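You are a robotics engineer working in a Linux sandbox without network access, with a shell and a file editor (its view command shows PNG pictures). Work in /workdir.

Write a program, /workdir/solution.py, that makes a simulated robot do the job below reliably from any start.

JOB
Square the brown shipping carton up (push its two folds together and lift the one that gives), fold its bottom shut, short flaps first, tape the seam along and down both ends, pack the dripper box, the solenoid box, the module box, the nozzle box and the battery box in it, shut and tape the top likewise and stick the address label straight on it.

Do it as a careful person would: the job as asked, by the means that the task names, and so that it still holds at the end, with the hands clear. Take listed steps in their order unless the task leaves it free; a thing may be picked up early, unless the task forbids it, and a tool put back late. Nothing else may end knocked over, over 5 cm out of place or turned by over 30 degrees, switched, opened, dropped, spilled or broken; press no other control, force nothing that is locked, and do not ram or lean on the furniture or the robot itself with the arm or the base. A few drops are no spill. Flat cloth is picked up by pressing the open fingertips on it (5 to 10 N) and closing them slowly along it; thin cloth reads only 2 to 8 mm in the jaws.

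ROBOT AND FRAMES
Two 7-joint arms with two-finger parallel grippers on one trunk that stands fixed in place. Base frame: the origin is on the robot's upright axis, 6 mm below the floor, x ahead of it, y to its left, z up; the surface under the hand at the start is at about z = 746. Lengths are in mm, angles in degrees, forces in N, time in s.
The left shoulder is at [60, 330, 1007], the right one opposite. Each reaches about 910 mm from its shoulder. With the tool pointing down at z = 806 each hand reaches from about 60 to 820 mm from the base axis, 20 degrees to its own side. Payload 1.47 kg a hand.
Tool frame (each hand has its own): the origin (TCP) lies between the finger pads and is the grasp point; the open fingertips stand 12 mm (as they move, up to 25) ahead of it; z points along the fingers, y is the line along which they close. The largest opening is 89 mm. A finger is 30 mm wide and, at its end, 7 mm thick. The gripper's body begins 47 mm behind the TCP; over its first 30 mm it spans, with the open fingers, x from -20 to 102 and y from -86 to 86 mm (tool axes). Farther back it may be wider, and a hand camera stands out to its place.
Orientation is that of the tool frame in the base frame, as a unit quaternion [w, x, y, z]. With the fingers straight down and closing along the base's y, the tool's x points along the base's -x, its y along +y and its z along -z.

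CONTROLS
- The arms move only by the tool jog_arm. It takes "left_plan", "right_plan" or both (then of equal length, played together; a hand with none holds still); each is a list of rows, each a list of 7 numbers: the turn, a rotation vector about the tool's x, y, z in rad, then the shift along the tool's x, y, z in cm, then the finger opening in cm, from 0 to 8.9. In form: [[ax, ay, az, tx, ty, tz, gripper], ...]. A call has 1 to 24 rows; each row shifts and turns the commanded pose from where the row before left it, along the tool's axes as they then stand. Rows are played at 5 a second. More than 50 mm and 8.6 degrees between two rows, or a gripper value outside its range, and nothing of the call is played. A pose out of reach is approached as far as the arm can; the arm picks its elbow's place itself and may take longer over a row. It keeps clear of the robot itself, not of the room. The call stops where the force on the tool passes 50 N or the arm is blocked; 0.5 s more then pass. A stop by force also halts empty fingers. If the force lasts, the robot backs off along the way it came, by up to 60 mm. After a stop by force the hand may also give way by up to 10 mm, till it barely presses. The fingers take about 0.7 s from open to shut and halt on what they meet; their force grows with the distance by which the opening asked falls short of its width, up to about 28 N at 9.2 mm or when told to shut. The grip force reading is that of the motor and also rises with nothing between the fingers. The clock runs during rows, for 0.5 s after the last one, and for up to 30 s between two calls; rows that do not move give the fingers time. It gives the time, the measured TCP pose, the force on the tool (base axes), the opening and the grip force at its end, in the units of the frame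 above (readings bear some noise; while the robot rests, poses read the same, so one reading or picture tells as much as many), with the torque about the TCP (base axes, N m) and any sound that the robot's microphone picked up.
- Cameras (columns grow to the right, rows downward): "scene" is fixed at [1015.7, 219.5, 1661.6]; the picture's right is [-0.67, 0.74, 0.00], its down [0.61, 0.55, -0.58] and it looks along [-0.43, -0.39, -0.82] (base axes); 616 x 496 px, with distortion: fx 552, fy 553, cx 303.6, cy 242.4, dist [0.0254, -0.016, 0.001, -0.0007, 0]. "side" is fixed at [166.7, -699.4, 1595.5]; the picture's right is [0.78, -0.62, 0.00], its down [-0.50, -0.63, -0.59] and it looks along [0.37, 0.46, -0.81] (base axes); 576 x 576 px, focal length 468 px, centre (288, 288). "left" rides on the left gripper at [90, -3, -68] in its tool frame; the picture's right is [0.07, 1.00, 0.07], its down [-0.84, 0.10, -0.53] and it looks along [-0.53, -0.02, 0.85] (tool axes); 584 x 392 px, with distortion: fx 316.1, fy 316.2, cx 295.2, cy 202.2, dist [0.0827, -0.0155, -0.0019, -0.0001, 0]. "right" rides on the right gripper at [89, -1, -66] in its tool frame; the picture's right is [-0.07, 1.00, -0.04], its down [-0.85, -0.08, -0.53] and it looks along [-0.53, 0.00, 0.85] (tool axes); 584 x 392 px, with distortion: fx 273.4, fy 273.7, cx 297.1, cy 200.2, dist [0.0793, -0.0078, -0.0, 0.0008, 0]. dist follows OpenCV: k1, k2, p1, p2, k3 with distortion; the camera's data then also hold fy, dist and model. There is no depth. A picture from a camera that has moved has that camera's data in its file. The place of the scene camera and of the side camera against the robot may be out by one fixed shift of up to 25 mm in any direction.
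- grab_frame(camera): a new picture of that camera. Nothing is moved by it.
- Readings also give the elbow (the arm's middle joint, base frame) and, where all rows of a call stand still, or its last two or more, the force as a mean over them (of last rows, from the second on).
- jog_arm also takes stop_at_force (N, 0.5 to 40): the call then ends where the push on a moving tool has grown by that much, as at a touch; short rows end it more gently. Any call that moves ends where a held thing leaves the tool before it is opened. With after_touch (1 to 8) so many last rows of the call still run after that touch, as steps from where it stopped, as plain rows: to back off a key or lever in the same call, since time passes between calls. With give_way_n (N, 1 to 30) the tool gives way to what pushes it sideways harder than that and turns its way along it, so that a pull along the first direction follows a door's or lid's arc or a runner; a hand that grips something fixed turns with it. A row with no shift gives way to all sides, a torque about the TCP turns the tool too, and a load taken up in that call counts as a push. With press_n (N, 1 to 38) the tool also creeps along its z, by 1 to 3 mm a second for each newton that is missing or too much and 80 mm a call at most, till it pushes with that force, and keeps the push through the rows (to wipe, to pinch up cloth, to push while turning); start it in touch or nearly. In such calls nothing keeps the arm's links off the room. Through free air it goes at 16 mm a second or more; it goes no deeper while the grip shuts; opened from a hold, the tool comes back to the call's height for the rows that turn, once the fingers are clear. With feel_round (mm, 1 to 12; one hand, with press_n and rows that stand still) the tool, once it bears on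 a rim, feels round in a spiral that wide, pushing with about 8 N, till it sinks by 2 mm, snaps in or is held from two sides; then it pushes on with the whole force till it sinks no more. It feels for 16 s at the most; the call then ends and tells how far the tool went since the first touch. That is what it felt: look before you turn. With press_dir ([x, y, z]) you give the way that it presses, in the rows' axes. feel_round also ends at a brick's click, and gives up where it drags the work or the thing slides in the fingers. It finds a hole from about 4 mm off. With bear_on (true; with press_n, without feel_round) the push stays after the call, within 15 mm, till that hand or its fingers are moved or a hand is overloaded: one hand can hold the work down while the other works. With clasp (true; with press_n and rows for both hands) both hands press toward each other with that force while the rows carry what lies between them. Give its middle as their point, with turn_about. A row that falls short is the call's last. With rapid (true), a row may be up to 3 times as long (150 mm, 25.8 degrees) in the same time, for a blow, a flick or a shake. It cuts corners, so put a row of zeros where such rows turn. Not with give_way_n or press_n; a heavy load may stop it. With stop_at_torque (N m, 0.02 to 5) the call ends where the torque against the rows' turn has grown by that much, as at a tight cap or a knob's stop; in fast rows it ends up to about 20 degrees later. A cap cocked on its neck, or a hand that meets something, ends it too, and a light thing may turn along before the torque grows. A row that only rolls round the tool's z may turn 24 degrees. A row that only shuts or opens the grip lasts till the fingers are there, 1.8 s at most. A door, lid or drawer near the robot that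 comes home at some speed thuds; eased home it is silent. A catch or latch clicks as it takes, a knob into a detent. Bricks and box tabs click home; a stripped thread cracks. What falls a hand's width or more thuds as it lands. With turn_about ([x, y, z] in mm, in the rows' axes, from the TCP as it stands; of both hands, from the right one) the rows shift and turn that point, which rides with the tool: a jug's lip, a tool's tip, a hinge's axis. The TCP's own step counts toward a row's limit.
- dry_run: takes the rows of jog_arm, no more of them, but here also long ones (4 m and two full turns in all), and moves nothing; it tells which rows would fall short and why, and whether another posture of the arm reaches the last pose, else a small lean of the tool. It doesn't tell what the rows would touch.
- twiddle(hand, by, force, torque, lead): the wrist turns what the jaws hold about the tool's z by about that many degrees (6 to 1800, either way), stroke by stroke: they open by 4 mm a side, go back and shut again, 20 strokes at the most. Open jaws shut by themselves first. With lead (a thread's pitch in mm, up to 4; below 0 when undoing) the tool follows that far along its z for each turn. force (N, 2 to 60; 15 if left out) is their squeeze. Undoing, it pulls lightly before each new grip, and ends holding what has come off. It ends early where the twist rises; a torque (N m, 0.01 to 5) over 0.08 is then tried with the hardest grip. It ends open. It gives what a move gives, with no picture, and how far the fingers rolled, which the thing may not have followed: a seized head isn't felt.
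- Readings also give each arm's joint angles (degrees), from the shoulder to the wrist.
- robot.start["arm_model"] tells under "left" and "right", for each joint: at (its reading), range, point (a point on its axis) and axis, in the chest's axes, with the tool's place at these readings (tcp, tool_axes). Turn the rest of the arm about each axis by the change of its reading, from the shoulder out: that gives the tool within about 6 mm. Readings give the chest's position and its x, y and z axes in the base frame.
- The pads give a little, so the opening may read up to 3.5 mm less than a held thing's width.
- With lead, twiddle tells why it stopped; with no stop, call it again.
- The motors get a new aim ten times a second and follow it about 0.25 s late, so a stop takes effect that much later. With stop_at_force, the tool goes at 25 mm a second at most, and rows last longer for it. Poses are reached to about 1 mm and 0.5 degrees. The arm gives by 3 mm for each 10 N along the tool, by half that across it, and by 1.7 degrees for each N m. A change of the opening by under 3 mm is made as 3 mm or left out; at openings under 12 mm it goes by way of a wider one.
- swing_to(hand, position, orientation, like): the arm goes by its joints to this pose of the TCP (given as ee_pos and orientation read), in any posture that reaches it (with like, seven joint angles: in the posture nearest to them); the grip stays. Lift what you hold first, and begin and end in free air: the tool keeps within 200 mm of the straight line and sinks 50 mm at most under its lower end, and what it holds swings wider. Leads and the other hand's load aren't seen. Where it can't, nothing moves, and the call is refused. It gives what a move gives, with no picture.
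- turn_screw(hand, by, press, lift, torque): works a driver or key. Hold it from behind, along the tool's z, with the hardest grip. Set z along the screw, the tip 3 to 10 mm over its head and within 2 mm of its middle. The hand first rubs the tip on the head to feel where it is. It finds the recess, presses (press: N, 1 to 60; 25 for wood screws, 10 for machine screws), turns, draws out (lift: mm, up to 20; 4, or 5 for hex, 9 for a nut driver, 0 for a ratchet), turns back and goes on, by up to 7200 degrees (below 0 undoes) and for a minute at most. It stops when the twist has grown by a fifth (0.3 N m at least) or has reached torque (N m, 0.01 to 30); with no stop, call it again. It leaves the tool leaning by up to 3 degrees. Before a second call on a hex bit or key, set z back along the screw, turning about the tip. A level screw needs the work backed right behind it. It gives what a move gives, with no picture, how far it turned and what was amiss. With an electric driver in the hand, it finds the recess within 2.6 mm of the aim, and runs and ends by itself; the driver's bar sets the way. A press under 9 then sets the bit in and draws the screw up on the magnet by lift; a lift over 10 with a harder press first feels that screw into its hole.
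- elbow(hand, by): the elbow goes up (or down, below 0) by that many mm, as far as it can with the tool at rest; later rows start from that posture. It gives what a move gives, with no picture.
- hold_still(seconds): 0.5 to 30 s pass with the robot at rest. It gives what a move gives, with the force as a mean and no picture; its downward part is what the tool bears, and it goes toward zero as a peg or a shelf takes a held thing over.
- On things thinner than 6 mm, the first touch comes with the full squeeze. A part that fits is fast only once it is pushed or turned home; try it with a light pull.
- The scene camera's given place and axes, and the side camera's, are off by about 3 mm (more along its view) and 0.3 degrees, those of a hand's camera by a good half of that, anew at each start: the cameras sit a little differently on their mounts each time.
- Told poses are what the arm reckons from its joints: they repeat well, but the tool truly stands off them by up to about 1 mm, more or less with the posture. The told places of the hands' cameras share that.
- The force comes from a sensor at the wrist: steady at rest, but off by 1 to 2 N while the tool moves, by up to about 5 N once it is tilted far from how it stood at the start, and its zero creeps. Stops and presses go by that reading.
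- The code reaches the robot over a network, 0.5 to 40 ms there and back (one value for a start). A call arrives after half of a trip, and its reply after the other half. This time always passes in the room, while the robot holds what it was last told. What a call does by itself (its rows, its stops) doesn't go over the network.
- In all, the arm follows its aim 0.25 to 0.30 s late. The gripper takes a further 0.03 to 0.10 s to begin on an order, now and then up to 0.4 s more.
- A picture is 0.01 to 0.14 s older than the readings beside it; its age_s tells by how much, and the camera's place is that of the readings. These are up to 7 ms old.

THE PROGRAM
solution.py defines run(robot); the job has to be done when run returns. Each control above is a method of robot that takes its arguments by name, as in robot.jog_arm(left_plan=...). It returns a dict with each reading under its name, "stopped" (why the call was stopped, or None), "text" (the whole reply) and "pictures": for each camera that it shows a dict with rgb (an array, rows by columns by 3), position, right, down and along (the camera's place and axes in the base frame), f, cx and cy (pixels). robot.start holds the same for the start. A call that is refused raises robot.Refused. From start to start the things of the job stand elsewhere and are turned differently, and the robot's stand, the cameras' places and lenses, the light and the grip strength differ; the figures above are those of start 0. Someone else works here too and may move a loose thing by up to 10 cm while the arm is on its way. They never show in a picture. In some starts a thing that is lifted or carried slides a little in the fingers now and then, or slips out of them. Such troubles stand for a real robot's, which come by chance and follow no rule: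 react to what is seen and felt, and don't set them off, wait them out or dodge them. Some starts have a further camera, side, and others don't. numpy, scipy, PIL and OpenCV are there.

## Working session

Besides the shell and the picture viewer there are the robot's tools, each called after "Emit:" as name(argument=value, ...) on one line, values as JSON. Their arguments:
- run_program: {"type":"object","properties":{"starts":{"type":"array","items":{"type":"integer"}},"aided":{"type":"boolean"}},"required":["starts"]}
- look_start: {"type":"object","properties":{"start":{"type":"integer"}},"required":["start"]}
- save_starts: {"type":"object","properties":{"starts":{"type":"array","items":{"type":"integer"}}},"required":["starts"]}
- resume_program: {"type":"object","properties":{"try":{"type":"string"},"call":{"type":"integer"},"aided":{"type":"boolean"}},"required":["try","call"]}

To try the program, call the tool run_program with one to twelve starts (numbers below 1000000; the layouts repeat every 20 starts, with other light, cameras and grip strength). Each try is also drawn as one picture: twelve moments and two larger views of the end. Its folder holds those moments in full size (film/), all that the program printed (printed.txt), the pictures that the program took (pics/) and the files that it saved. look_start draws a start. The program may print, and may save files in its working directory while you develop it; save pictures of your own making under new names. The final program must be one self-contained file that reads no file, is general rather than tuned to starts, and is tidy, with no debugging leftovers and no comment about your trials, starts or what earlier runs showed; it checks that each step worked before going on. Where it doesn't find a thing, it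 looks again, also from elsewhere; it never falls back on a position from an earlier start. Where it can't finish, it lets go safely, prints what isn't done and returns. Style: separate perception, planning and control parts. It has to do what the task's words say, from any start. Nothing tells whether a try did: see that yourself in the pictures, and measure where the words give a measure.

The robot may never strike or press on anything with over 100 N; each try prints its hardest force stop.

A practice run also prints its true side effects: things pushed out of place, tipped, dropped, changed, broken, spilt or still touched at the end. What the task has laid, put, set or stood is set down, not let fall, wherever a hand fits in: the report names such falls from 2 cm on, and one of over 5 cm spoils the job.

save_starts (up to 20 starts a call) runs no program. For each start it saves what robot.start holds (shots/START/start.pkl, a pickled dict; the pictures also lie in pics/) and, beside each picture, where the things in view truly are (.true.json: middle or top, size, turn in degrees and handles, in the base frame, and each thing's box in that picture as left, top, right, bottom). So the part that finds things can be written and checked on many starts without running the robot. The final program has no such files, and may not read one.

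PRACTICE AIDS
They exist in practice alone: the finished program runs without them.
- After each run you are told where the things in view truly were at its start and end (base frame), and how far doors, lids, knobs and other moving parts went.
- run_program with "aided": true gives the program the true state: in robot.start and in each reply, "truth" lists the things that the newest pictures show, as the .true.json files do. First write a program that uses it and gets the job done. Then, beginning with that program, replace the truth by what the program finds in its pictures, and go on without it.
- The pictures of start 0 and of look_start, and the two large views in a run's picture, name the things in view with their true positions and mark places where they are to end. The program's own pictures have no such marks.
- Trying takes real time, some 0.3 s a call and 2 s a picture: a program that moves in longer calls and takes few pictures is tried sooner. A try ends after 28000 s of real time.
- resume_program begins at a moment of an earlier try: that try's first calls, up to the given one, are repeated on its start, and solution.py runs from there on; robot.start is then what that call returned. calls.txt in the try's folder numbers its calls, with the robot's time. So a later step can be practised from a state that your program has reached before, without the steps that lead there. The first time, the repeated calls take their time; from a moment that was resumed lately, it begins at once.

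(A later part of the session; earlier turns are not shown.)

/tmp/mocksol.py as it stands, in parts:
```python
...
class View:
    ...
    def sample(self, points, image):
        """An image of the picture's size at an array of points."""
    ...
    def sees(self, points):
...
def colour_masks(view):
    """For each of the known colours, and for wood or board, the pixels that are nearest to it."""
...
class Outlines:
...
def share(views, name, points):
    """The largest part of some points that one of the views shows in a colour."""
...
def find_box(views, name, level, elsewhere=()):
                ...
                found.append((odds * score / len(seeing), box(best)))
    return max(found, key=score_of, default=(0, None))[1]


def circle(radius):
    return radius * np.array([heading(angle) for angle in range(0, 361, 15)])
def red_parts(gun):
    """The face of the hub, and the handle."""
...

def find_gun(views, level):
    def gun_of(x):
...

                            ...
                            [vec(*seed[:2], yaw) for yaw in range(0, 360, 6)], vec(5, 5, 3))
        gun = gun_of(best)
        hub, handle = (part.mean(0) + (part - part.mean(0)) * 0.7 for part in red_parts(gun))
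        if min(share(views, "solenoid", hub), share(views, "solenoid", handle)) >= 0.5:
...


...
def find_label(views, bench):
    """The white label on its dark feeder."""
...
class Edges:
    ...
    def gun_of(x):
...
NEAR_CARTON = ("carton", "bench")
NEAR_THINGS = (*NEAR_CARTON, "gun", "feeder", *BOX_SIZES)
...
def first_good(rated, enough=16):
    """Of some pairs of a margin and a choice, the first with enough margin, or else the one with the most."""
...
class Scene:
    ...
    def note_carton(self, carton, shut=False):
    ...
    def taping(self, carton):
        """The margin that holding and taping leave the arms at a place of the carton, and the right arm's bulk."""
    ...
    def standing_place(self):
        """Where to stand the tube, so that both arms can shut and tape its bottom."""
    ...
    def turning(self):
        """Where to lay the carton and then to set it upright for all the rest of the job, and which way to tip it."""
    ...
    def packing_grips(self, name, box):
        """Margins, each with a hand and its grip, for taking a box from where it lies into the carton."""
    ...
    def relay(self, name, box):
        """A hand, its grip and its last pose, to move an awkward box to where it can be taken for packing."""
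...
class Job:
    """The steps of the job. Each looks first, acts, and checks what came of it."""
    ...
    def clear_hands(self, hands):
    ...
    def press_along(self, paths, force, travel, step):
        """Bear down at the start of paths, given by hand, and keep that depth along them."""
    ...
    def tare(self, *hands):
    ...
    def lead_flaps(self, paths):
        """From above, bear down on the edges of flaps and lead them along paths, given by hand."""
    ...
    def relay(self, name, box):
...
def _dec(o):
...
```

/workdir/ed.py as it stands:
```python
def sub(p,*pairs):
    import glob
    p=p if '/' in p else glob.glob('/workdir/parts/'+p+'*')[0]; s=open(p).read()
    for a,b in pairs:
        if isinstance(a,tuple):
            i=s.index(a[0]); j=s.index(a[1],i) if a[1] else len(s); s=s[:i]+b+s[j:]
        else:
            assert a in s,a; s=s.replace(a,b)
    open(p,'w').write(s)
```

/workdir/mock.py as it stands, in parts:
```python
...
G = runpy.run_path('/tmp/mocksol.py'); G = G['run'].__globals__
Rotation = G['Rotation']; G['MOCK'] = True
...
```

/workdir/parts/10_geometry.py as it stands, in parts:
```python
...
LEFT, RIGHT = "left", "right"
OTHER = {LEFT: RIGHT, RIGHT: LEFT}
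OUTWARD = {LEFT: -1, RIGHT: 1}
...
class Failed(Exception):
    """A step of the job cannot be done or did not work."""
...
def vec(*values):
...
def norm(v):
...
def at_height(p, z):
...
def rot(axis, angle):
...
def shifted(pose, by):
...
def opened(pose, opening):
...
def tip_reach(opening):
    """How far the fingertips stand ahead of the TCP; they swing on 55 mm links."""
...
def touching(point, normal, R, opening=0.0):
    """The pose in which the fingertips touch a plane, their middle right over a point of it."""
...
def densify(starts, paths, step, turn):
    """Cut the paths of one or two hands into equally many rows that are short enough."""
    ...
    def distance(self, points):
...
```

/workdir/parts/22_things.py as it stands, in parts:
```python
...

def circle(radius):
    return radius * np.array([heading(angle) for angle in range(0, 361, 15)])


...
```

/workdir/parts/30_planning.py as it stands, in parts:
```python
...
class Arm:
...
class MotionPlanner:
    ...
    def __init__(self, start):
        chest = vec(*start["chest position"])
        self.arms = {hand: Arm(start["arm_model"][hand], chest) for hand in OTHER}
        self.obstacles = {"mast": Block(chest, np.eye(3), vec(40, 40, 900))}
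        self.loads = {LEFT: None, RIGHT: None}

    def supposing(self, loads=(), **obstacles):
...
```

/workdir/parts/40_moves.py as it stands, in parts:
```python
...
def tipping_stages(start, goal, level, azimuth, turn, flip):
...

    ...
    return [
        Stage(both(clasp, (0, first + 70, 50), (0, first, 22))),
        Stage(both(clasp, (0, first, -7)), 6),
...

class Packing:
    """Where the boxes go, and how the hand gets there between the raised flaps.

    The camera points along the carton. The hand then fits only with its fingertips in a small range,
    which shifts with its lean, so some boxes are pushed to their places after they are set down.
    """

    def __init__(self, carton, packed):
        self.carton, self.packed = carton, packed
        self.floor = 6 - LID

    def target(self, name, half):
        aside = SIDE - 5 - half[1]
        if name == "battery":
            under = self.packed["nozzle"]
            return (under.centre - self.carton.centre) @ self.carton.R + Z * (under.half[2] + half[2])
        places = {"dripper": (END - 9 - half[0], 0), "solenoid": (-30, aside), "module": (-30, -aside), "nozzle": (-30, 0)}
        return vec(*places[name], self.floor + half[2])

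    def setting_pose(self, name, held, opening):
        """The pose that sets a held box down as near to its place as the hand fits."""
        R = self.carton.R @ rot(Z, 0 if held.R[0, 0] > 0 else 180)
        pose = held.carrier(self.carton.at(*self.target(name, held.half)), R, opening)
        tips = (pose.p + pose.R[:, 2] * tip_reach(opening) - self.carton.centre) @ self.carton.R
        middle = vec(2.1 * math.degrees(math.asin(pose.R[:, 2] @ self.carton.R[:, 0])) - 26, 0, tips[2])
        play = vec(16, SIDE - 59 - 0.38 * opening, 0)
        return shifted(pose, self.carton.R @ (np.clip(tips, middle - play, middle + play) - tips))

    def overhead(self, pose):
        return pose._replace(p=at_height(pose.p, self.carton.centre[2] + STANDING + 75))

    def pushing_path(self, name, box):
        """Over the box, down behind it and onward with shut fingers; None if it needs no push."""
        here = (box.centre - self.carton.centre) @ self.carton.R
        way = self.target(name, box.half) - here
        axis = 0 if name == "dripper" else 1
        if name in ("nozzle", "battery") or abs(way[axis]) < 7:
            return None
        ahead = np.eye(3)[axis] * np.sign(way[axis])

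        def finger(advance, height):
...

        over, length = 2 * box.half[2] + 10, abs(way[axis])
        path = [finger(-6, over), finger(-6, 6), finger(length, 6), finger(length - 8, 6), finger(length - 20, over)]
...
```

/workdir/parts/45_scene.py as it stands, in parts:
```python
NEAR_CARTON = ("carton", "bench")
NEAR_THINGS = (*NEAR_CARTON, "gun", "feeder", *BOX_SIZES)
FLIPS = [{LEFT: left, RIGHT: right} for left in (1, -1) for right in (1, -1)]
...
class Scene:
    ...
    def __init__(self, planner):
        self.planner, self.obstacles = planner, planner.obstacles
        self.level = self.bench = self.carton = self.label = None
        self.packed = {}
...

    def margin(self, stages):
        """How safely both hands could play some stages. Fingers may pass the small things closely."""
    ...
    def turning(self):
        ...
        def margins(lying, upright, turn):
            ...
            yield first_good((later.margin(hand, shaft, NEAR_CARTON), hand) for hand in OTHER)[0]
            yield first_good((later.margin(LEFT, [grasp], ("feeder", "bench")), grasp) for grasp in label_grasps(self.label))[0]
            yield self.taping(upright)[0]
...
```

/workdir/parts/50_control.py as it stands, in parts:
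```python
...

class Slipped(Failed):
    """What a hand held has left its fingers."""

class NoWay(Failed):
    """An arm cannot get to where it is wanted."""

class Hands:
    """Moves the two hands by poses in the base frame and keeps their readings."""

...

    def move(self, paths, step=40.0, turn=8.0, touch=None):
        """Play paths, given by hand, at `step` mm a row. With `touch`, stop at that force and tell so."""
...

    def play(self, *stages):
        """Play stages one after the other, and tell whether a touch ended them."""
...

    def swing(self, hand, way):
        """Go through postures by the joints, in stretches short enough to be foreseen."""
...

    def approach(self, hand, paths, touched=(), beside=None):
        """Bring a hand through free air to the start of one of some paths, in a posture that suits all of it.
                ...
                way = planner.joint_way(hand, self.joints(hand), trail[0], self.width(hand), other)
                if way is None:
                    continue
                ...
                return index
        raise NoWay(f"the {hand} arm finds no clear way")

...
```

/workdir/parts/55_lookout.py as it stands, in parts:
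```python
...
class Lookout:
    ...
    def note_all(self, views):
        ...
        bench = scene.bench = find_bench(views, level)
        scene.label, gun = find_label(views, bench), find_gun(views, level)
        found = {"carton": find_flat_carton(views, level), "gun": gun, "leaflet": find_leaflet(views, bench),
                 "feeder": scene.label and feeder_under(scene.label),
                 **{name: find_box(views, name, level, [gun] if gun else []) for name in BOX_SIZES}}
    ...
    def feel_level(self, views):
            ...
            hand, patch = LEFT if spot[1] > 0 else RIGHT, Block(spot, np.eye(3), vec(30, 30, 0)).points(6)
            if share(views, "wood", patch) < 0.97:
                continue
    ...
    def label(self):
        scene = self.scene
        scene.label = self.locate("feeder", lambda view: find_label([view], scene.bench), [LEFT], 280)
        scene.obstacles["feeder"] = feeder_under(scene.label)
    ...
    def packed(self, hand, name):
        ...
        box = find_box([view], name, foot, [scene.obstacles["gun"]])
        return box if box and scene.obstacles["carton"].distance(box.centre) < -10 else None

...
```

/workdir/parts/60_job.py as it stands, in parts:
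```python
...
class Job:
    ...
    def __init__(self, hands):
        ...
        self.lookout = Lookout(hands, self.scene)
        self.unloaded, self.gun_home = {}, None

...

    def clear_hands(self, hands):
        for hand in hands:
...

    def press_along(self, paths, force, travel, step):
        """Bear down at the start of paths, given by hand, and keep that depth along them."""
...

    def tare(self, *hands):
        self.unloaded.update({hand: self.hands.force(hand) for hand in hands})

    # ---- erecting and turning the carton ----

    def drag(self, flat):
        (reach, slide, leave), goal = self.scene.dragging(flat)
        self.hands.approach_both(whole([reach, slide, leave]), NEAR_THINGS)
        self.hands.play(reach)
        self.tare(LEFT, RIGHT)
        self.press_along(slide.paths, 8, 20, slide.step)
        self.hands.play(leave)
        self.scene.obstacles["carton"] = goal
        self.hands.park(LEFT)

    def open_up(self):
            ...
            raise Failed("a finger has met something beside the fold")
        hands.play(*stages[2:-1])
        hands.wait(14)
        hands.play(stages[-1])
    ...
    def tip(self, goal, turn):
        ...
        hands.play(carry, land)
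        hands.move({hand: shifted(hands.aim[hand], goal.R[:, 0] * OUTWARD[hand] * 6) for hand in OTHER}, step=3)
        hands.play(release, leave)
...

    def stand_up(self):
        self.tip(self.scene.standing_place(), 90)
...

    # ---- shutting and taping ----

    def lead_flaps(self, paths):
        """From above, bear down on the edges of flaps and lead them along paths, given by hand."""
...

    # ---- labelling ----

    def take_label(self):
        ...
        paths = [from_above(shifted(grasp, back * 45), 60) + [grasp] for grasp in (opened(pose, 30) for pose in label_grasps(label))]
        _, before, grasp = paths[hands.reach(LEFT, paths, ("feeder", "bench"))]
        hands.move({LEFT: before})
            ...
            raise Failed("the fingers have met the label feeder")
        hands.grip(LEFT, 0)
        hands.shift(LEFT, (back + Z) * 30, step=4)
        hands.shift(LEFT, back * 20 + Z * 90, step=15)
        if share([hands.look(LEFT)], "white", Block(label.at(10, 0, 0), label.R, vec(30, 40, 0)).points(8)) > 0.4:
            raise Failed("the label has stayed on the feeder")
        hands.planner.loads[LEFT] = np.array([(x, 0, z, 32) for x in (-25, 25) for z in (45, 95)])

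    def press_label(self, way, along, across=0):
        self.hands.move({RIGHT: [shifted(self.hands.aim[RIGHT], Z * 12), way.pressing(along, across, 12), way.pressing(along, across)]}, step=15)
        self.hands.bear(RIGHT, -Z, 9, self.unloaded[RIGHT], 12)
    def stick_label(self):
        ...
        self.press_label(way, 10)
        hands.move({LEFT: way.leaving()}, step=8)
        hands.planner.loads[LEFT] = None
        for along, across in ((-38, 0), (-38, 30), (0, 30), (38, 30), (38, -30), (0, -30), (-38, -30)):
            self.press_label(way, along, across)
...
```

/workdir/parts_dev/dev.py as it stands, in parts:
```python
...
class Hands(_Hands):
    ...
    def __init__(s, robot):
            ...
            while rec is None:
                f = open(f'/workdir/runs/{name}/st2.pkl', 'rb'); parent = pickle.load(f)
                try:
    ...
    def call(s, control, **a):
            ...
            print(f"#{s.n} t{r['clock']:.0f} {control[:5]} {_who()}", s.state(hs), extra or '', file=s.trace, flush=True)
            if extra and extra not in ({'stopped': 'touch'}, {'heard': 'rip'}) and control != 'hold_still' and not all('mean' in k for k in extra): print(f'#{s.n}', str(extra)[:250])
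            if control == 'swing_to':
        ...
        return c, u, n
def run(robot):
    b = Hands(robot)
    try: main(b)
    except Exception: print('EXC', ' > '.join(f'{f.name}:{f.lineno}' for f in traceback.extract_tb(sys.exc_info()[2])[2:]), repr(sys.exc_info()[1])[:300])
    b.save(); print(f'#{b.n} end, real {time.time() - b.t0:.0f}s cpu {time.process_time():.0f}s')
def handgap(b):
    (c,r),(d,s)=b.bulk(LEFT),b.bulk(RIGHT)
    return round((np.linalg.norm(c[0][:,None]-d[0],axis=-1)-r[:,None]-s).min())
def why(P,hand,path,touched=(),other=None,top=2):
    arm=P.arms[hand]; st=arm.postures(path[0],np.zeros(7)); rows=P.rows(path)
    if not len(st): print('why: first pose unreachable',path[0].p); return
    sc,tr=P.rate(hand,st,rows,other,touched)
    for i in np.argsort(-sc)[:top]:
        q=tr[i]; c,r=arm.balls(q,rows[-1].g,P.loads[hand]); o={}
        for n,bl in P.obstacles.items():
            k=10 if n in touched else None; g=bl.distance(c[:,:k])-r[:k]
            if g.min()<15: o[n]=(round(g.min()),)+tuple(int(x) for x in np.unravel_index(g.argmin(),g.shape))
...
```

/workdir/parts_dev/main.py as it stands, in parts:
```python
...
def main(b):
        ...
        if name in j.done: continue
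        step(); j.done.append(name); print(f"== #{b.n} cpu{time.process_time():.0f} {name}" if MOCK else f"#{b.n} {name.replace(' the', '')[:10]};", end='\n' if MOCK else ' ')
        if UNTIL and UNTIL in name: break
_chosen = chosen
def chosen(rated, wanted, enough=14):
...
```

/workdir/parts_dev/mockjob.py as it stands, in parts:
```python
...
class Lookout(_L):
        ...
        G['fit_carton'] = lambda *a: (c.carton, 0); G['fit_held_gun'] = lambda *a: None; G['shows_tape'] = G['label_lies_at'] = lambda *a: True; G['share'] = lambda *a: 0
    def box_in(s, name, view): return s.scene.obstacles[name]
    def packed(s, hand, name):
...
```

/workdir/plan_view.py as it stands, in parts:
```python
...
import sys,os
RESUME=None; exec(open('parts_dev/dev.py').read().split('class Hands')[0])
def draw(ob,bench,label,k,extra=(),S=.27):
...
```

```bash
cd /workdir && cat > /tmp/e.py <<'E'
import sys; sys.path.insert(0,'/workdir')
from ed import sub
sub('50',
(('class Slipped(Failed):','class NoWay'),''),
('''class Hands:
''','''Load = namedtuple("Load", "name source grasp")
Load.__doc__ = "A thing in a hand: its block as it lay, and the pose and width with which it was gripped."


class Hands:
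'''),
('''for hand in OTHER}

    def call(''','''for hand in OTHER}
        self.loads = {}

    def call('''),
(('    def move(self','    def play('),'''    def load(self, hand, name, balls):
        """Note that a hand has gripped one of the obstacles; balls in the tool's frame cover it from now on."""
        self.loads[hand] = Load(name, self.planner.obstacles.pop(name), opened(self.aim[hand], self.width(hand)))
        self.planner.loads[hand] = balls

    def unload(self, hand):
        """Note that what a hand held now lies under it."""
        name, source, grasp = self.loads.pop(hand)
        now = source.relative_to(grasp).carried_by(self.pose(hand))
        self.planner.obstacles[name] = Block(at_height(now.centre, source.centre[2]), rot(Z, now.yaw - source.yaw) @ source.R, source.half)
        self.planner.loads[hand] = None

    def check(self, trouble):
        """Raise what has gone wrong in a move. Fingers that only pressed on a thing may report it lost, which is harmless."""
        lost = "left the tool" in trouble
        for hand, load in list(self.loads.items()):
            if lost and f"({OTHER[hand]} hand)" not in trouble or self.width(hand) < load.grasp.g - 3:
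                self.unload(hand)
                raise Failed(f"the {load.name} has slipped out of the fingers")
        if trouble and not lost:
            raise Failed(trouble)

    def move(self, paths, step=40.0, touch=None):
        """Play paths, given by hand, at `step` mm a row. With `touch`, stop at that force and tell so."""
        paths = {hand: [path] if isinstance(path, Pose) else path for hand, path in paths.items()}
        rows = densify(self.aim, paths, step, 8)
        options = {} if touch is None else {"stop_at_force": float(touch)}
        count = len(next(iter(rows.values())))
        size = math.ceil(count / math.ceil(count / 24))
        for first in range(0, count, size):
            part = {hand: [self.aim[hand]] + rows[hand][first:first + size] for hand in paths}
            plans = {hand + "_plan": list(map(self.row, poses, poses[1:])) for hand, poses in part.items()}
            reply = self.call("jog_arm", **plans, **options)
            self.aim.update({hand: poses[-1] for hand, poses in part.items()})
            trouble = reply["stopped"] or next((key for key in reply if "out of reach" in key or "leant on" in key), "")
            aims = dict(self.aim)
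            for hand in OTHER if trouble else ():
                self.resync(hand)
            if "as much as was asked" in trouble:
                return True
            self.check(trouble)
            if trouble:
                played = first + int(re.search(r"row (\\d+)", trouble)[1]) - 1
                return self.move({**aims, **{hand: rows[hand][played:] for hand in paths}}, step, touch)
        return False

'''),
(('    def swing(self','    def approach(self'),'''    def swing(self, hand, goal):
        """Go to a posture by the joints, in stretches short enough to be foreseen and accepted."""
        start = self.joints(hand)
        places, turns = self.planner.arms[hand].forward(np.linspace(start, goal, 9))[:2]
        sag, short = np.linspace(places[0], places[-1], 9) - places, np.abs(goal - start).max() < 12
        if short or np.linalg.norm(sag, axis=1).max() < 120 and sag[:, 2].max() < 35:
            x, y, z, w = Rotation.from_matrix(turns[-1]).as_quat().tolist()
            with contextlib.suppress(self.robot.Refused):
                reply = self.call("swing_to", hand=hand, position=places[-1].tolist(), orientation=[w, x, y, z], like=goal.tolist())
                self.resync(hand)
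                self.check(reply["stopped"] or "")
                if not reply["stopped"]:
                    return np.abs(self.joints(hand) - goal).max() < 15
        return not short and self.swing(hand, (start + goal) / 2) and self.swing(hand, goal)

'''),
(('                if way is None:','        raise NoWay(f"the {hand} arm'),'''                if way and all(self.swing(hand, posture) for posture in way):
                    self.settle(hand, path[0])
                    return index
'''),
('short enough to be foreseen and accepted."""','short enough to be foreseen; tells whether it got there."""'))

sub('40',(('class Packing:','    def overhead('),'''class Packing:
    """Where the boxes go, and how the hand gets there between the raised flaps.

    The camera points along the carton. The hand then fits only with its fingertips in a small range,
    which shifts with its lean, so the first two boxes are pushed into opposite corners after they are set down.
    """

    # along and across the carton, and by how much a box may lie short of that along it
    PLACES = {"dripper": (44, SIDE, 18), "solenoid": (-42, -SIDE, 40), "module": (52, -14, 10), "nozzle": (-42, 9, np.inf)}

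    def __init__(self, carton, packed):
        self.carton, self.packed = carton, packed
        self.floor = 6 - LID

    def local(self, point):
        return (point - self.carton.centre) @ self.carton.R

    def target(self, name, half):
        if name not in self.PLACES:
            under = self.packed["nozzle"]
            return self.local(under.centre) + Z * (under.half[2] + half[2])
        along, across, _ = self.PLACES[name]
        aside = SIDE - 5 - half[1]
        return vec(along, np.clip(across, -aside, aside), self.floor + half[2])

    def setting_pose(self, name, held, opening):
        """The pose that sets a held box down as near to its place as the hand fits, clear of the other boxes."""
        R = self.carton.R @ rot(Z, 0 if held.R[0, 0] > 0 else 180)
        ideal = held.carrier(self.carton.at(*self.target(name, held.half)), R, opening)
        tips = self.local(ideal.p + ideal.R[:, 2] * tip_reach(opening))
        lean = math.degrees(math.asin(ideal.R[:, 2] @ self.carton.R[:, 0]))
        play = SIDE - 59 - 0.38 * opening
        zone = spanning((2.35 * lean - 42, 1.9 * lean - 10), (-play, play), (tips[2], tips[2]))
        others = [box for box in self.packed.values() if box.corners()[:, 2].max() > held.carried_by(ideal).corners()[:, 2].min() + 3]

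        def merit(pose):
            outline = held.carried_by(pose).points(12)
            gap = min(hand_gap([pose], others), *(box.distance(outline).min() for box in others), 6)
            return 4 * gap - norm(pose.p - ideal.p)

        return max((shifted(ideal, self.carton.R @ (point - tips)) for point in zone.points(5)), key=merit)

'''),
(('        here = (box.centre - self.carton.centre)','        over, length'),'''        here, extent = self.local(box.centre), np.abs(self.carton.R.T @ box.R) @ box.half
        way = self.target(name, extent) - here
        _, across, slack = self.PLACES.get(name, (0, 0, np.inf))
        axis = 0 if way[0] > slack else 1
        if axis == 1 and (abs(across) < SIDE or abs(way[1]) < 7):
            return None
        ahead = np.eye(3)[axis] * np.sign(way[axis])

        def finger(advance, height):
            x, y, _ = np.clip(here + ahead * (advance - extent[axis] - (15, 13)[axis]), (-62, -31, 0), (44, 31, 0))
            return touching(self.carton.at(x, y, self.floor + height), Z, leaning(self.carton.R[:, 0], np.clip((x + 28) / 2.3, -15, 30)))

'''))
sub('45',('"gun", "feeder", *BOX','"gun", "feeder", "label", *BOX'),('self.carton = self.label = None','self.carton = None'),
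('''            yield first_good((later.margin(LEFT, [grasp], ("feeder", "bench")), grasp) for grasp in label_grasps(self.label))[0]''',
'''            yield first_good((later.margin(LEFT, [grasp], NEAR_LABEL), grasp) for grasp in label_grasps(self.obstacles["label"]))[0]'''),
('NEAR_THINGS = (','NEAR_LABEL = ("label", "feeder", "bench")\nNEAR_THINGS = ('),
('''    def margin(self, stages):''','''    def in_carton(self, box):
        return self.obstacles["carton"].distance(box.centre) < -5

    def margin(self, stages):'''))
sub('55',('scene.label, gun = find_label','label, gun = find_label'),('"feeder": scene.label and feeder_under(scene.label),','"label": label, "feeder": label and feeder_under(label),'),
(('        scene = self.scene\n        scene.label =','    def box_in'),'''        label = self.locate("label", lambda view: find_label([view], self.scene.bench), [LEFT], 280)
        self.scene.obstacles["feeder"] = feeder_under(label)
        return label

'''),
('box and scene.obstacles["carton"].distance(box.centre) < -10','box and scene.in_carton(box)'),
('''            if share(views, "wood", patch) < 0.97:''','''            if norm(spot - hands.planner.arms[hand].shoulder) > 720 or share(views, "wood", patch) < 0.97:'''))
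sub('40',('Stage(both(clasp, (0, first + 70, 50), (0, first, 22))),','Stage(both(clasp, (0, first + 70, 50), (0, first, 22)), 10, 6),'))
sub('60',
('self.unloaded, self.gun_home = {}, None','self.unloaded, self.gun_home = {}, None'),
(('    def clear_hands(','    def press_along'),'''    def clear_hands(self, hands=(LEFT, RIGHT)):
        for hand in hands:
            self.hands.withdraw(hand, self.scene.level + 270)

    def insist(self, action, mend=None, hands=(LEFT, RIGHT), tries=3):
        """Do something; if it fails, take the hands clear, mend what has to be mended, and begin it anew."""
        for _ in range(tries - 1):
            try:
                return action()
            except Failed as trouble:
                print(f"trying again: {trouble}")
                self.clear_hands(hands)
                if mend:
                    mend()
        return action()

    def set_down(self, hand, pose, touch=3):
        """Lower a held thing to a pose, till it stands, and let go of it."""
        hands = self.hands
        below = opened(shifted(pose, -Z * 14), hands.aim[hand].g)
        if not hands.move({hand: below}, step=10, touch=touch) or hands.pose(hand).p[2] > pose.p[2] + 20:
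            raise Failed(f"the {hands.loads[hand].name} does not come to stand where it should")
        hands.unload(hand)
        hands.grip(hand, pose.g)

    def put_on_bench(self, hand, pose, touch=3):
        hands = self.hands
        holding = opened(pose, hands.aim[hand].g)
        hands.reach(hand, [from_above(holding)], NEAR_THINGS)
        hands.move({hand: shifted(holding, Z * 50)}, step=20)
        self.set_down(hand, pose, touch)
        hands.shift(hand, Z * 110)

    def put_back(self, hand, load):
        self.put_on_bench(hand, opened(load.grasp, max(load.grasp.g + 10, 56)), 7)

    def let_go(self):
        """Put back whatever is still held, and take the hands clear."""
        self.clear_hands()
        for hand, load in list(self.hands.loads.items()):
            with contextlib.suppress(Failed):
                self.put_back(hand, load)

'''),
('''    def tare(self, *hands):
        self.unloaded.update({hand: self.hands.force(hand) for hand in hands})
''','''    def tare(self, *hands):
        self.unloaded.update({hand: self.hands.force(hand) for hand in hands})

    def check_clasp(self, carton):
        if min((self.hands.force(hand) - self.unloaded[hand]) @ carton.R[:, 0] * OUTWARD[hand] for hand in OTHER) < 3.5:
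            raise Failed("the hands have no hold of the carton")
'''),
('''        hands.play(*stages[2:-1])
''','''        self.tare(LEFT, RIGHT)
        hands.play(stages[2])
        self.check_clasp(flat)
        hands.play(*stages[3:-1])
'''),
(('        hands.play(reach)\n        unloaded','        hands.move({hand: shifted(hands.aim[hand], goal.R'),'''        if hands.play(reach):
            raise Failed("a hand has met something beside the carton")
        self.tare(LEFT, RIGHT)
        hands.play(squeeze)
        self.check_clasp(start)
        hands.play(carry, land)
'''),
(('    def stand_up(','    # ---- shutting'),'''    def tip_from(self, state, goal, turn):
        self.insist(partial(self.tip, goal, turn), partial(self.lookout.carton, LEFT, state))

    def stand_up(self):
        self.tip_from("tube", self.scene.standing_place(), 90)
        self.lookout.carton(RIGHT, "open")

    def turn_over(self):
        lying, upright, turn = self.scene.turning()
        self.tip_from("taped", lying, turn)
        self.insist(partial(self.tip, upright, turn))
        self.hands.park(RIGHT)
        self.lookout.carton(LEFT, "open")

'''),
(('    def lead_flaps(','    # ---- labelling'),'''    def lead_flaps(self, paths, upright=True):
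        """From above, lead flaps along paths, given by hand; bear down on the edges of those that stand upright."""
        hands = self.hands
        self.tare(*paths)
        hands.move({hand: path[1] for hand, path in paths.items()}, step=8)
        if upright:
            self.press_along({hand: path[1:6] for hand, path in paths.items()}, 12, 7, 9)
        hands.move({hand: path[6 if upright else 2:] for hand, path in paths.items()}, step=9)

    def fold_short(self, crease_angle, crease_time):
        hands, flaps = self.hands, Flaps(self.scene.carton)
        paths = {hand: flaps.short(hand, crease_angle) for hand in OTHER}
        hands.approach_both(paths, NEAR_CARTON)
        self.lead_flaps(paths)
        hands.wait(crease_time)
        hands.move({hand: flaps.off_short(hand, crease_angle) for hand in OTHER})

    def fold_long(self, upright=True):
        """Fold the long flaps over the short ones. The left hand is left holding them."""
        hands, flaps, touched = self.hands, Flaps(self.scene.carton), (*NEAR_CARTON, LEFT, RIGHT)
        hands.approach(LEFT, [flaps.left_path()], touched, self.scene.taping(flaps.carton)[1])
        over, high, low, down = (flaps.across_short(above) for above in (135, 60, 15, -7))
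        hands.approach(RIGHT, [[over, down, over] + flaps.near()], touched, hands.bulk(LEFT, flaps.far()))
        if upright:
            hands.move({RIGHT: shifted(down, Z * 65)})
            hands.move({RIGHT: down}, step=10)
        self.lead_flaps({LEFT: flaps.far()[:-3]}, upright)
        if upright:
            hands.move({RIGHT: [low, high, over]}, step=25)
        hands.move({LEFT: flaps.far()[-3:]}, step=9)
        hands.bear(LEFT, -Z, 12, self.unloaded[LEFT], 12)

        hands.move({RIGHT: flaps.near()[0]})
        self.lead_flaps({RIGHT: flaps.near()}, upright)
        hands.bear(RIGHT, -Z, 10, self.unloaded[RIGHT], 8)
        hands.move({LEFT: flaps.to_seam()}, step=15)
        hands.bear(LEFT, -Z, 13, self.unloaded[LEFT], 12)
        hands.shift(RIGHT, Z * 70 + flaps.u * 40)
        self.scene.note_carton(flaps.carton, shut=True)
        self.lookout.carton(RIGHT, "shut")

    def fold(self, crease_angle, crease_time):
        self.insist(partial(self.fold_short, crease_angle, crease_time), partial(self.lookout.carton, RIGHT, "open"))
        self.fold_long()

    def take_gun(self):
        hands = self.hands
        gun = self.lookout.gun()
        grasps = gun_grasps(gun)
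        grasp = grasps[hands.approach(RIGHT, [from_above(pose) for pose in grasps], ("gun", "bench"))]
        if hands.move({RIGHT: grasp}, step=10, touch=8):
            raise Failed("the fingers have come down on the tape gun")
        if not fit_held_gun(hands.look(RIGHT), gun):
            raise Failed("the tape gun has been moved")
        if not 12 < hands.grip(RIGHT, 0) < 32:
            hands.grip(RIGHT, grasp.g)
            raise Failed("the fingers have missed the tape gun")
        hands.load(RIGHT, "gun", gun_balls(gun_as_held()))
        self.gun_home = self.gun_home or hands.loads[RIGHT]
        hands.shift(RIGHT, Z * 12, step=3)
        hands.shift(RIGHT, Z * 100, step=25)

    def present_gun(self):
        """Bring the gun to the start of its run, and return that run for the gun as it sits in the fingers."""
        hands, carton, held = self.hands, self.scene.carton, gun_as_held()
        if RIGHT not in hands.loads:
            self.take_gun()
        hands.approach(RIGHT, [TapeRun(carton, held).path()], (*NEAR_CARTON, LEFT), hands.bulk(LEFT, [Flaps(carton).on_corner(0)]))
        gun = fit_held_gun(hands.look(RIGHT), held.carried_by(hands.pose(RIGHT)))
        return TapeRun(carton, gun.relative_to(hands.pose(RIGHT)) if gun else held)

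    def return_gun(self):
        if self.gun_home:
            if RIGHT not in self.hands.loads:
                self.take_gun()
            self.put_back(RIGHT, self.gun_home)
            self.gun_home = None

    def lay_tape(self):
        hands, flaps = self.hands, Flaps(self.scene.carton)
        way = self.insist(self.present_gun, hands=[RIGHT], tries=4)
        hands.bear(LEFT, -Z, 20, self.unloaded[LEFT], 16)

        hands.move({RIGHT: way.lead_in()}, step=25)
        self.tare(RIGHT)
        hands.bear(RIGHT, way.ahead, 6.5, self.unloaded[RIGHT], 25)
        hands.move({RIGHT: way.climb(way.place(hands.aim[RIGHT])[0])}, step=6)
        hands.bear(RIGHT, -Z, 7, self.unloaded[RIGHT], 10)
        top = way.place(hands.aim[RIGHT])[1]
        hands.move({RIGHT: way.first_half(top)}, step=8)

        hands.move({LEFT: flaps.to_corner()}, step=18)
        hands.bear(LEFT, -Z, 20, self.unloaded[LEFT], 18)
        hands.move({RIGHT: way.second_half(top)}, step=7)
        hands.bear(RIGHT, -way.ahead, 6.5, hands.force(RIGHT), 22)
        hands.move({RIGHT: way.descent(way.place(hands.aim[RIGHT])[0])}, step=6)
        hands.move({RIGHT: way.cut()}, step=20)
        hands.move({LEFT: flaps.on_corner(90)})

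        self.insist(self.return_gun)
        if not self.lookout.tape_holds():
            raise Failed("the tape does not lie along the seam and down both ends")

    def hold_shut_again(self):
        self.insist(self.return_gun)
        self.fold_long(upright=False)

    def tape(self):
        self.insist(self.lay_tape, self.hold_shut_again)

    # ---- packing ----

    def lift_box(self, name, hand, grasp):
        hands, box = self.hands, self.scene.obstacles[name]
        hands.reach(hand, [from_above(grasp)], NEAR_THINGS)
        hands.move({hand: shifted(grasp, Z * 50)})
        if hands.move({hand: grasp}, step=10, touch=6):
            raise Failed(f"the fingers have come down on something at the {name} box")
        if not box_lies_at(hands.look(hand), name, box):
            raise Failed(f"the {name} box has been moved")
        held = box.relative_to(grasp)
        if not hands.grip_gently(hand, 2 * np.abs(held.R[1]) @ held.half):
            hands.grip(hand, grasp.g)
            raise Failed(f"the fingers have missed the {name} box")
        hands.load(hand, name, np.array([[*held.at(side * held.half[0] / 2, 0, 0), 34] for side in (-1, 1)]))
        hands.shift(hand, Z * 10, step=5)
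        hands.shift(hand, Z * 100, step=30)

    def take_box(self, name):
        """Lift a box with a grip that suits packing; one that lies awkwardly is first moved to a better place."""
        scene = self.scene
        box = self.lookout.box(name)
        if first_good(scene.packing_grips(name, box), 10)[0] < 3:
            hand, grasp, pose = scene.relay(name, box)
            self.lift_box(name, hand, grasp)
            self.put_on_bench(hand, pose)
            box = self.lookout.box(name)
        self.lift_box(name, *chosen(scene.packing_grips(name, box), f"way to take the {name} box", 10))

    def bring_in(self, name):
        """Set a box into the carton, unless it has slipped into it."""
        hands, scene = self.hands, self.scene
        if hands.loads:
            self.lookout.carton(next(iter(hands.loads)), "open")
        elif not scene.in_carton(scene.obstacles[name]):
            self.take_box(name)
        for hand, (_, box, grasp) in list(hands.loads.items()):
            packing = Packing(scene.carton, scene.packed)
            pose = packing.setting_pose(name, box.relative_to(grasp), grasp.g + 7)
            hands.reach(hand, [[opened(step, hands.aim[hand].g) for step in (packing.overhead(pose), pose)]], NEAR_CARTON)
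            self.set_down(hand, pose)
            hands.shift(hand, Z * 42, step=20)
            hands.move({hand: packing.overhead(hands.aim[hand])})

    def pack(self, name):
        hands, scene = self.hands, self.scene
        self.insist(partial(self.bring_in, name), tries=5)
        del scene.obstacles[name]
        hand = min(OTHER, key=lambda hand: norm(hands.pose(hand).p - scene.carton.centre))
        for pushes_left in (3, 2, 1, 0):
            box = self.lookout.packed(hand, name)
            if not box:
                raise Failed(f"the {name} box is not to be seen in the carton")
            push = Packing(scene.carton, scene.packed).pushing_path(name, box)
            if not push or not pushes_left:
                break
            hand = chosen(((hands.planner.margin(pusher, push, NEAR_CARTON), pusher) for pusher in (hand, OTHER[hand])),
                          f"way to push the {name} box into place", 5)
            hands.reach(hand, [push], NEAR_CARTON)
            hands.move({hand: push[1]}, step=30)
            blocked = hands.move({hand: push[2]}, step=10, touch=5)
            hands.move({hand: push[1] if blocked else push[3:-1]}, step=10)
            hands.move({hand: push[0 if blocked else -1]})
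        scene.packed[name] = box

'''),
('hands.reach(LEFT, paths, ("feeder", "bench"))','hands.reach(LEFT, paths, NEAR_LABEL)'),
('''        hands.grip(LEFT, 0)
''','''        hands.grip(LEFT, 0)
        hands.load(LEFT, "label", np.array([(x, 0, z, 32) for x in (-25, 25) for z in (45, 95)]))
'''),
(('            raise Failed("the label has stayed','\n    def press_label'),'''            hands.unload(LEFT)
            raise Failed("the label has stayed on the feeder")
'''),
('''        hands.move({LEFT: way.leaving()}, step=8)
        hands.planner.loads[LEFT] = None
''','''        hands.unload(LEFT)
        hands.move({LEFT: way.leaving()}, step=8)
'''))
sub('22',('def circle(radius):','''def box_lies_at(view, name, box):
    """Whether a picture from close by shows a box where it is expected."""
    points = Block(box.at(0, 0, box.half[2]), box.R, box.half * (0.9, 0.9, 0)).points(4)
    masks = colour_masks(view)
    seen = points[view.sees(points)]
    return len(seen) == 0 or view.sample(seen, masks["wood"].astype(np.float32)).mean() < 0.25


def circle(radius):'''))
open('parts/70_run.py','w').write('''

def run(robot):
    job = Job(Hands(robot))
    steps = job.steps()
    for index, (_, step) in enumerate(steps):
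        try:
            step()
        except (Failed, robot.Refused) as trouble:
            job.let_go()
            print(f"gave up: {trouble}")
            print("not done: " + "; ".join(name for name, _ in steps[index:]))
            return
    job.clear_hands()
    print("the carton is packed, taped and labelled")
''')
sub('parts_dev/main.py',('''        step(); j.done''','''        try: step()
        except Failed:
            print('EXC', ' > '.join(f'{f.name}:{f.lineno}' for f in traceback.extract_tb(sys.exc_info()[2])[1:]), repr(sys.exc_info()[1])[:300], f'#{b.n}')
            if not MOCK: j.let_go()
            return
        j.done'''),('''        if UNTIL and UNTIL in name: break
''','''        if UNTIL and UNTIL in name: return
    j.clear_hands()
'''))
sub('parts_dev/dev.py',("""extra not in ({'stopped': 'touch'}, {'heard': 'rip'})""","""extra != {'stopped': 'touch'} and set(str(extra.get('heard', 'x')).split(', ')) != {'rip'}"""))
E
python3 /tmp/e.py; cat parts_dev/mockjob.py; cat mock.py
```

```text
_L = Lookout
class Lookout(_L):
    def survey(s):
        k = int(sys.argv[1]); c = s.scene; ob, c.level, c.bench, c.label = _dec(pickle.load(open(f'/workdir/scenes/{k}.pkl', 'rb'))); c.obstacles.update(ob)
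        list(s.overviews(SURVEY_SPOTS)); G = globals(); s.inside = {}
        G['find_flat_carton'] = lambda *a: c.obstacles['carton']; G['find_gun'] = lambda *a: c.obstacles['gun']; G['find_label'] = lambda *a: c.label
        G['fit_carton'] = lambda *a: (c.carton, 0); G['fit_held_gun'] = lambda *a: None; G['shows_tape'] = G['label_lies_at'] = lambda *a: True; G['share'] = lambda *a: 0
    def box_in(s, name, view): return s.scene.obstacles[name]
    def packed(s, hand, name):
        s.carton(hand, 'open'); c = s.scene; h = BOX_SIZES[name] / 2; t = Packing(c.carton, c.packed).target(name, h)
        if name not in s.inside: t = np.clip(t, (-99, -12, -99), (30, 12, 99))
        s.inside[name] = 1; return Block(c.carton.at(*t), c.carton.R, h)
Hands.ct = Hands.bear = Hands.look = Hands.save = lambda *a: None
_g = Hands.grip
Hands.grip = lambda s, hand, opening: _g(s, hand, opening) * 0 + 20
Hands.grip_gently = lambda s, hand, w: _g(s, hand, w) or True
def _force(s, hand):
    L = sys._getframe(1).f_locals
    return L['start'].R[:, 0] * OUTWARD[hand] * 10 if 'squeeze' in L and 'unloaded' in L else np.zeros(3)
Hands.force = _force
Job.insist = lambda s, action, *a, **k: action()
"""Kinematic mock of the robot: python3 mock.py [start] -- runs solution.py without physics."""
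import sys, os, pickle, runpy, json, glob, numpy as np
os.makedirs('/tmp/mock', exist_ok=True)
G = runpy.run_path('/tmp/mocksol.py'); G = G['run'].__globals__
Rotation = G['Rotation']; G['MOCK'] = True
class Refused(Exception): pass
class Robot:
    Refused = Refused; mock = 1
    def __init__(s, k):
        s.s0 = pickle.load(open(f'/workdir/shots/{k}/start.pkl', 'rb')); s.start = dict(s.s0)
        name, n = G['RESUME']; s.t = 0
        if name:
            rec = None
            while rec is None:
                f = open(f'/workdir/runs/{name}/st2.pkl', 'rb'); parent = pickle.load(f)
                try:
                    while True:
                        x = pickle.load(f)
                        if x[0] == n: rec = x[1]
                except EOFError: pass
                name = parent[0]
            s.start = dict(rec[6]); s.t = s.start['clock']
        else:
            s.start['truth'] = [t for f in glob.glob(f'/workdir/shots/{k}/pics/*.true.json') for t in (lambda j: j if isinstance(j, list) else j['things'])(json.load(open(f)))]
        s.arms = G['MotionPlanner'](s.s0).arms
        s.q = {h: np.array(s.start[h + '_joint angles'], float) for h in s.arms}
        s.g = {h: s.start[h + '_width'] for h in s.arms}
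        s.cmd = {}
        for h in s.arms:
            w, x, y, z = s.start[h + '_orientation']; s.cmd[h] = (np.array(s.start[h + '_ee_pos'], float), Rotation.from_quat([x, y, z, w]).as_matrix())
    def reply(s, **k):
        r = dict(clock=s.t, stopped=None)
        for h in s.arms:
            x, y, z, w = Rotation.from_matrix(s.cmd[h][1]).as_quat()
            r.update({h + '_ee_pos': s.cmd[h][0].tolist(), h + '_orientation': [w, x, y, z], h + '_wrist_force': [0, 0, 0], h + '_torque': [0, 0, 0], h + '_width': s.g[h], h + '_grip_force': 0, h + '_joint angles': s.q[h].tolist()})
        r.update(k); return r
    def jog_arm(s, **a):
        out = {}
        for h in s.arms:
            rows = a.get(h + '_plan', []); assert len(rows) <= 24
            for row in rows:
                assert np.linalg.norm(row[:3]) < .1501 and np.linalg.norm(row[3:6]) < 5.001 and 0 <= row[6] <= 8.9, row
                p, R = s.cmd[h]; s.cmd[h] = (p + R @ row[3:6] * 10, R @ Rotation.from_rotvec(row[:3]).as_matrix()); s.g[h] = row[6] * 10
                q, ok = s.arms[h].converge(s.q[h][None], G['Pose'](*s.cmd[h], 0), 8); s.q[h] = q[0]
                if not ok[0]: out = {h + ' hand out of reach': 1}; break
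        s.t += .5 + .2 * max(len(a.get(h + '_plan', [])) for h in s.arms)
        if 'stop_at_force' in a and sys._getframe(4).f_code.co_name in ('set_box_down', 'feel_level'): out['stopped'] = 'as much as was asked'
        return s.reply(**out)
    def swing_to(s, hand, position, orientation, like):
        w, x, y, z = orientation; s.cmd[hand] = (np.array(position), Rotation.from_quat([x, y, z, w]).as_matrix()); s.q[hand] = np.array(like); s.t += 3
        return s.reply()
    def hold_still(s, seconds): s.t += seconds; return s.reply()
    def grab_frame(s, camera): return {'pictures': {camera: s.s0['pictures'][camera]}}
r = Robot(int(sys.argv[1]) if len(sys.argv) > 1 else 36)
os.chdir('/tmp/mock'); G['run'](r)
```

```bash
cd /workdir && cat > /tmp/e.py <<'E'
import sys; sys.path.insert(0,'/workdir')
from ed import sub
sub('22',(('def box_lies_at(','def circle('),''),
('''def find_gun(views''','''def red_shares(views, gun):
    """How much of the hub, and of the handle, shows red."""
    return [share(views, "solenoid", part.mean(0) + (part - part.mean(0)) * 0.7) for part in red_parts(gun)]


def find_gun(views'''),
(('        gun = gun_of(best)\n','    return max(found, key=score_of, default=(0, None))[1]\n\n\ndef over_bench'),'''        if min(red_shares(views, gun_of(best))) >= 0.5:
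            found.append((score, gun_of(best)))
'''))
sub('60',('''        if not fit_held_gun(hands.look(RIGHT), gun):''','''        if red_shares([hands.look(RIGHT)], gun)[0] < 0.55:'''),
('''        if not box_lies_at(hands.look(hand), name, box):
''','''        seen = self.lookout.box_in(name, hands.look(hand))
        if seen and norm(seen.centre - box.centre) > 12:
'''))
sub('parts_dev/mockjob.py',("c.bench, c.label = _dec(pickle.load(open(f'/workdir/scenes/{k}.pkl', 'rb'))); c.obstacles.update(ob)","c.bench, ob['label'] = _dec(pickle.load(open(f'/workdir/scenes/{k}.pkl', 'rb'))); c.obstacles.update(ob)"),
("lambda *a: c.label","lambda *a: c.obstacles['label']; G['red_shares'] = lambda *a: [1, 1]"),(('def _force','Job.insist'),'Job.check_clasp = lambda *a: None\n'),
("Hands.grip = lambda s, hand, opening: _g(s, hand, opening) * 0 + 20","Hands.grip = lambda s, hand, opening: _g(s, hand, opening) * 0 + 20"))
sub('./mock.py',("'set_box_down'","'set_down'"))
open('parts_dev/main.py','a').write('''_rs = red_shares
def red_shares(views, gun):
    r = _rs(views, gun)
    if sys._getframe(1).f_code.co_name == 'take_gun' and r[0] < .9: print('  hub', np.round(r, 2).tolist())
    return r
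_bi = Lookout.box_in
def _box_in(s, name, view):
    r = _bi(s, name, view); d = r and norm(r.centre - s.scene.obstacles[name].centre)
    if sys._getframe(1).f_code.co_name == 'lift_box' and (not r or d > 4): print('  close', name, d and round(d))
    return r
Lookout.box_in = _box_in
''')
E
python3 /tmp/e.py; N=3 ./mk 2 6 8 13
```

```text
--- 2 == #171 cpu8 pack the module box  S  18 ([480, -165], -80) 1s; U 16 ([480, -165], -80) 1s;
EXC pack:2179 > <lambda>:2432 > bring_in:2173 > set_down:1915 Failed('the nozzle does not come to stand where it should') #180
--- 6 == #181 cpu18 pack the module box  room to square 23 ([527, -245], -83) 1s; S  26 ([480, -195], -85) 1s; U 19 ([480, -225], -80) 6s; way to get hol 39 [] 0s;
#168 NOWAY left reach bring_in 1 now [ 32.  -9.  -6. 143.  -3.  41.  11.] 76.0
why left -58 [ 26.  54.  60.  49. -43.  90. -13.] self 170 {'other': (-58, 0, 8, 0, 12)} slack 52 J 4 jump 7 bend 49 lost 0 / 8
EXC pack:2179 > <lambda>:2432 > bring_in:2173 > set_down:1915 Failed('the nozzle does not come to stand where it should') #205
--- 8 == #183 cpu13 pack the module box  S  18 ([465, -210], -85) 1s; U 19 ([450, -240], -80) 3s;
#169 NOWAY left reach bring_in 1 now [ 47.  -6. -10. 137.  -5.  53. 145.] 84.0
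why left -53 [ 23.  67.  93.  51. -73. 101.  -3.] self 178 {'other': (-53, 4, 9, 0, 22)} slack 34 J 2 jump 7 bend 51 lost 0 / 8
EXC pack:2179 > <lambda>:2432 > bring_in:2173 > set_down:1915 Failed('the nozzle does not come to stand where it should') #193
--- 13 == #174 cpu12 pack the module box  S  23 ([480, -165], -80) 1s; U 16 ([480, -135], -85) 2s;
EXC pack:2179 > <lambda>:2432 > bring_in:2173 > set_down:1915 Failed('the nozzle does not come to stand where it should') #185
```

```bash
cd /workdir && python3 - <<'E'
from ed import sub
sub('./mock.py',("'feel_level'): out","'feel_level') and min(s.cmd[h][0][2] for h in s.arms) < 820: out"))
E
N=3 ./mk 2 6 8 13 && ./b ""
```

```text
--- 2 == #274 cpu10 stick the label on  S  18 ([480, -165], -80) 1s; U 16 ([480, -165], -80) 1s;
--- 6 == #296 cpu22 stick the label on  room to square 23 ([527, -245], -83) 1s; S  26 ([480, -195], -85) 1s; U 19 ([480, -225], -80) 6s; way to get hol 39 [] 0s;
--- 8 == #283 cpu15 stick the label on  S  18 ([465, -210], -85) 1s; U 19 ([450, -240], -80) 3s;
--- 13 == #280 cpu15 stick the label on  S  23 ([480, -165], -80) 1s; U 16 ([480, -135], -85) 3s;
```

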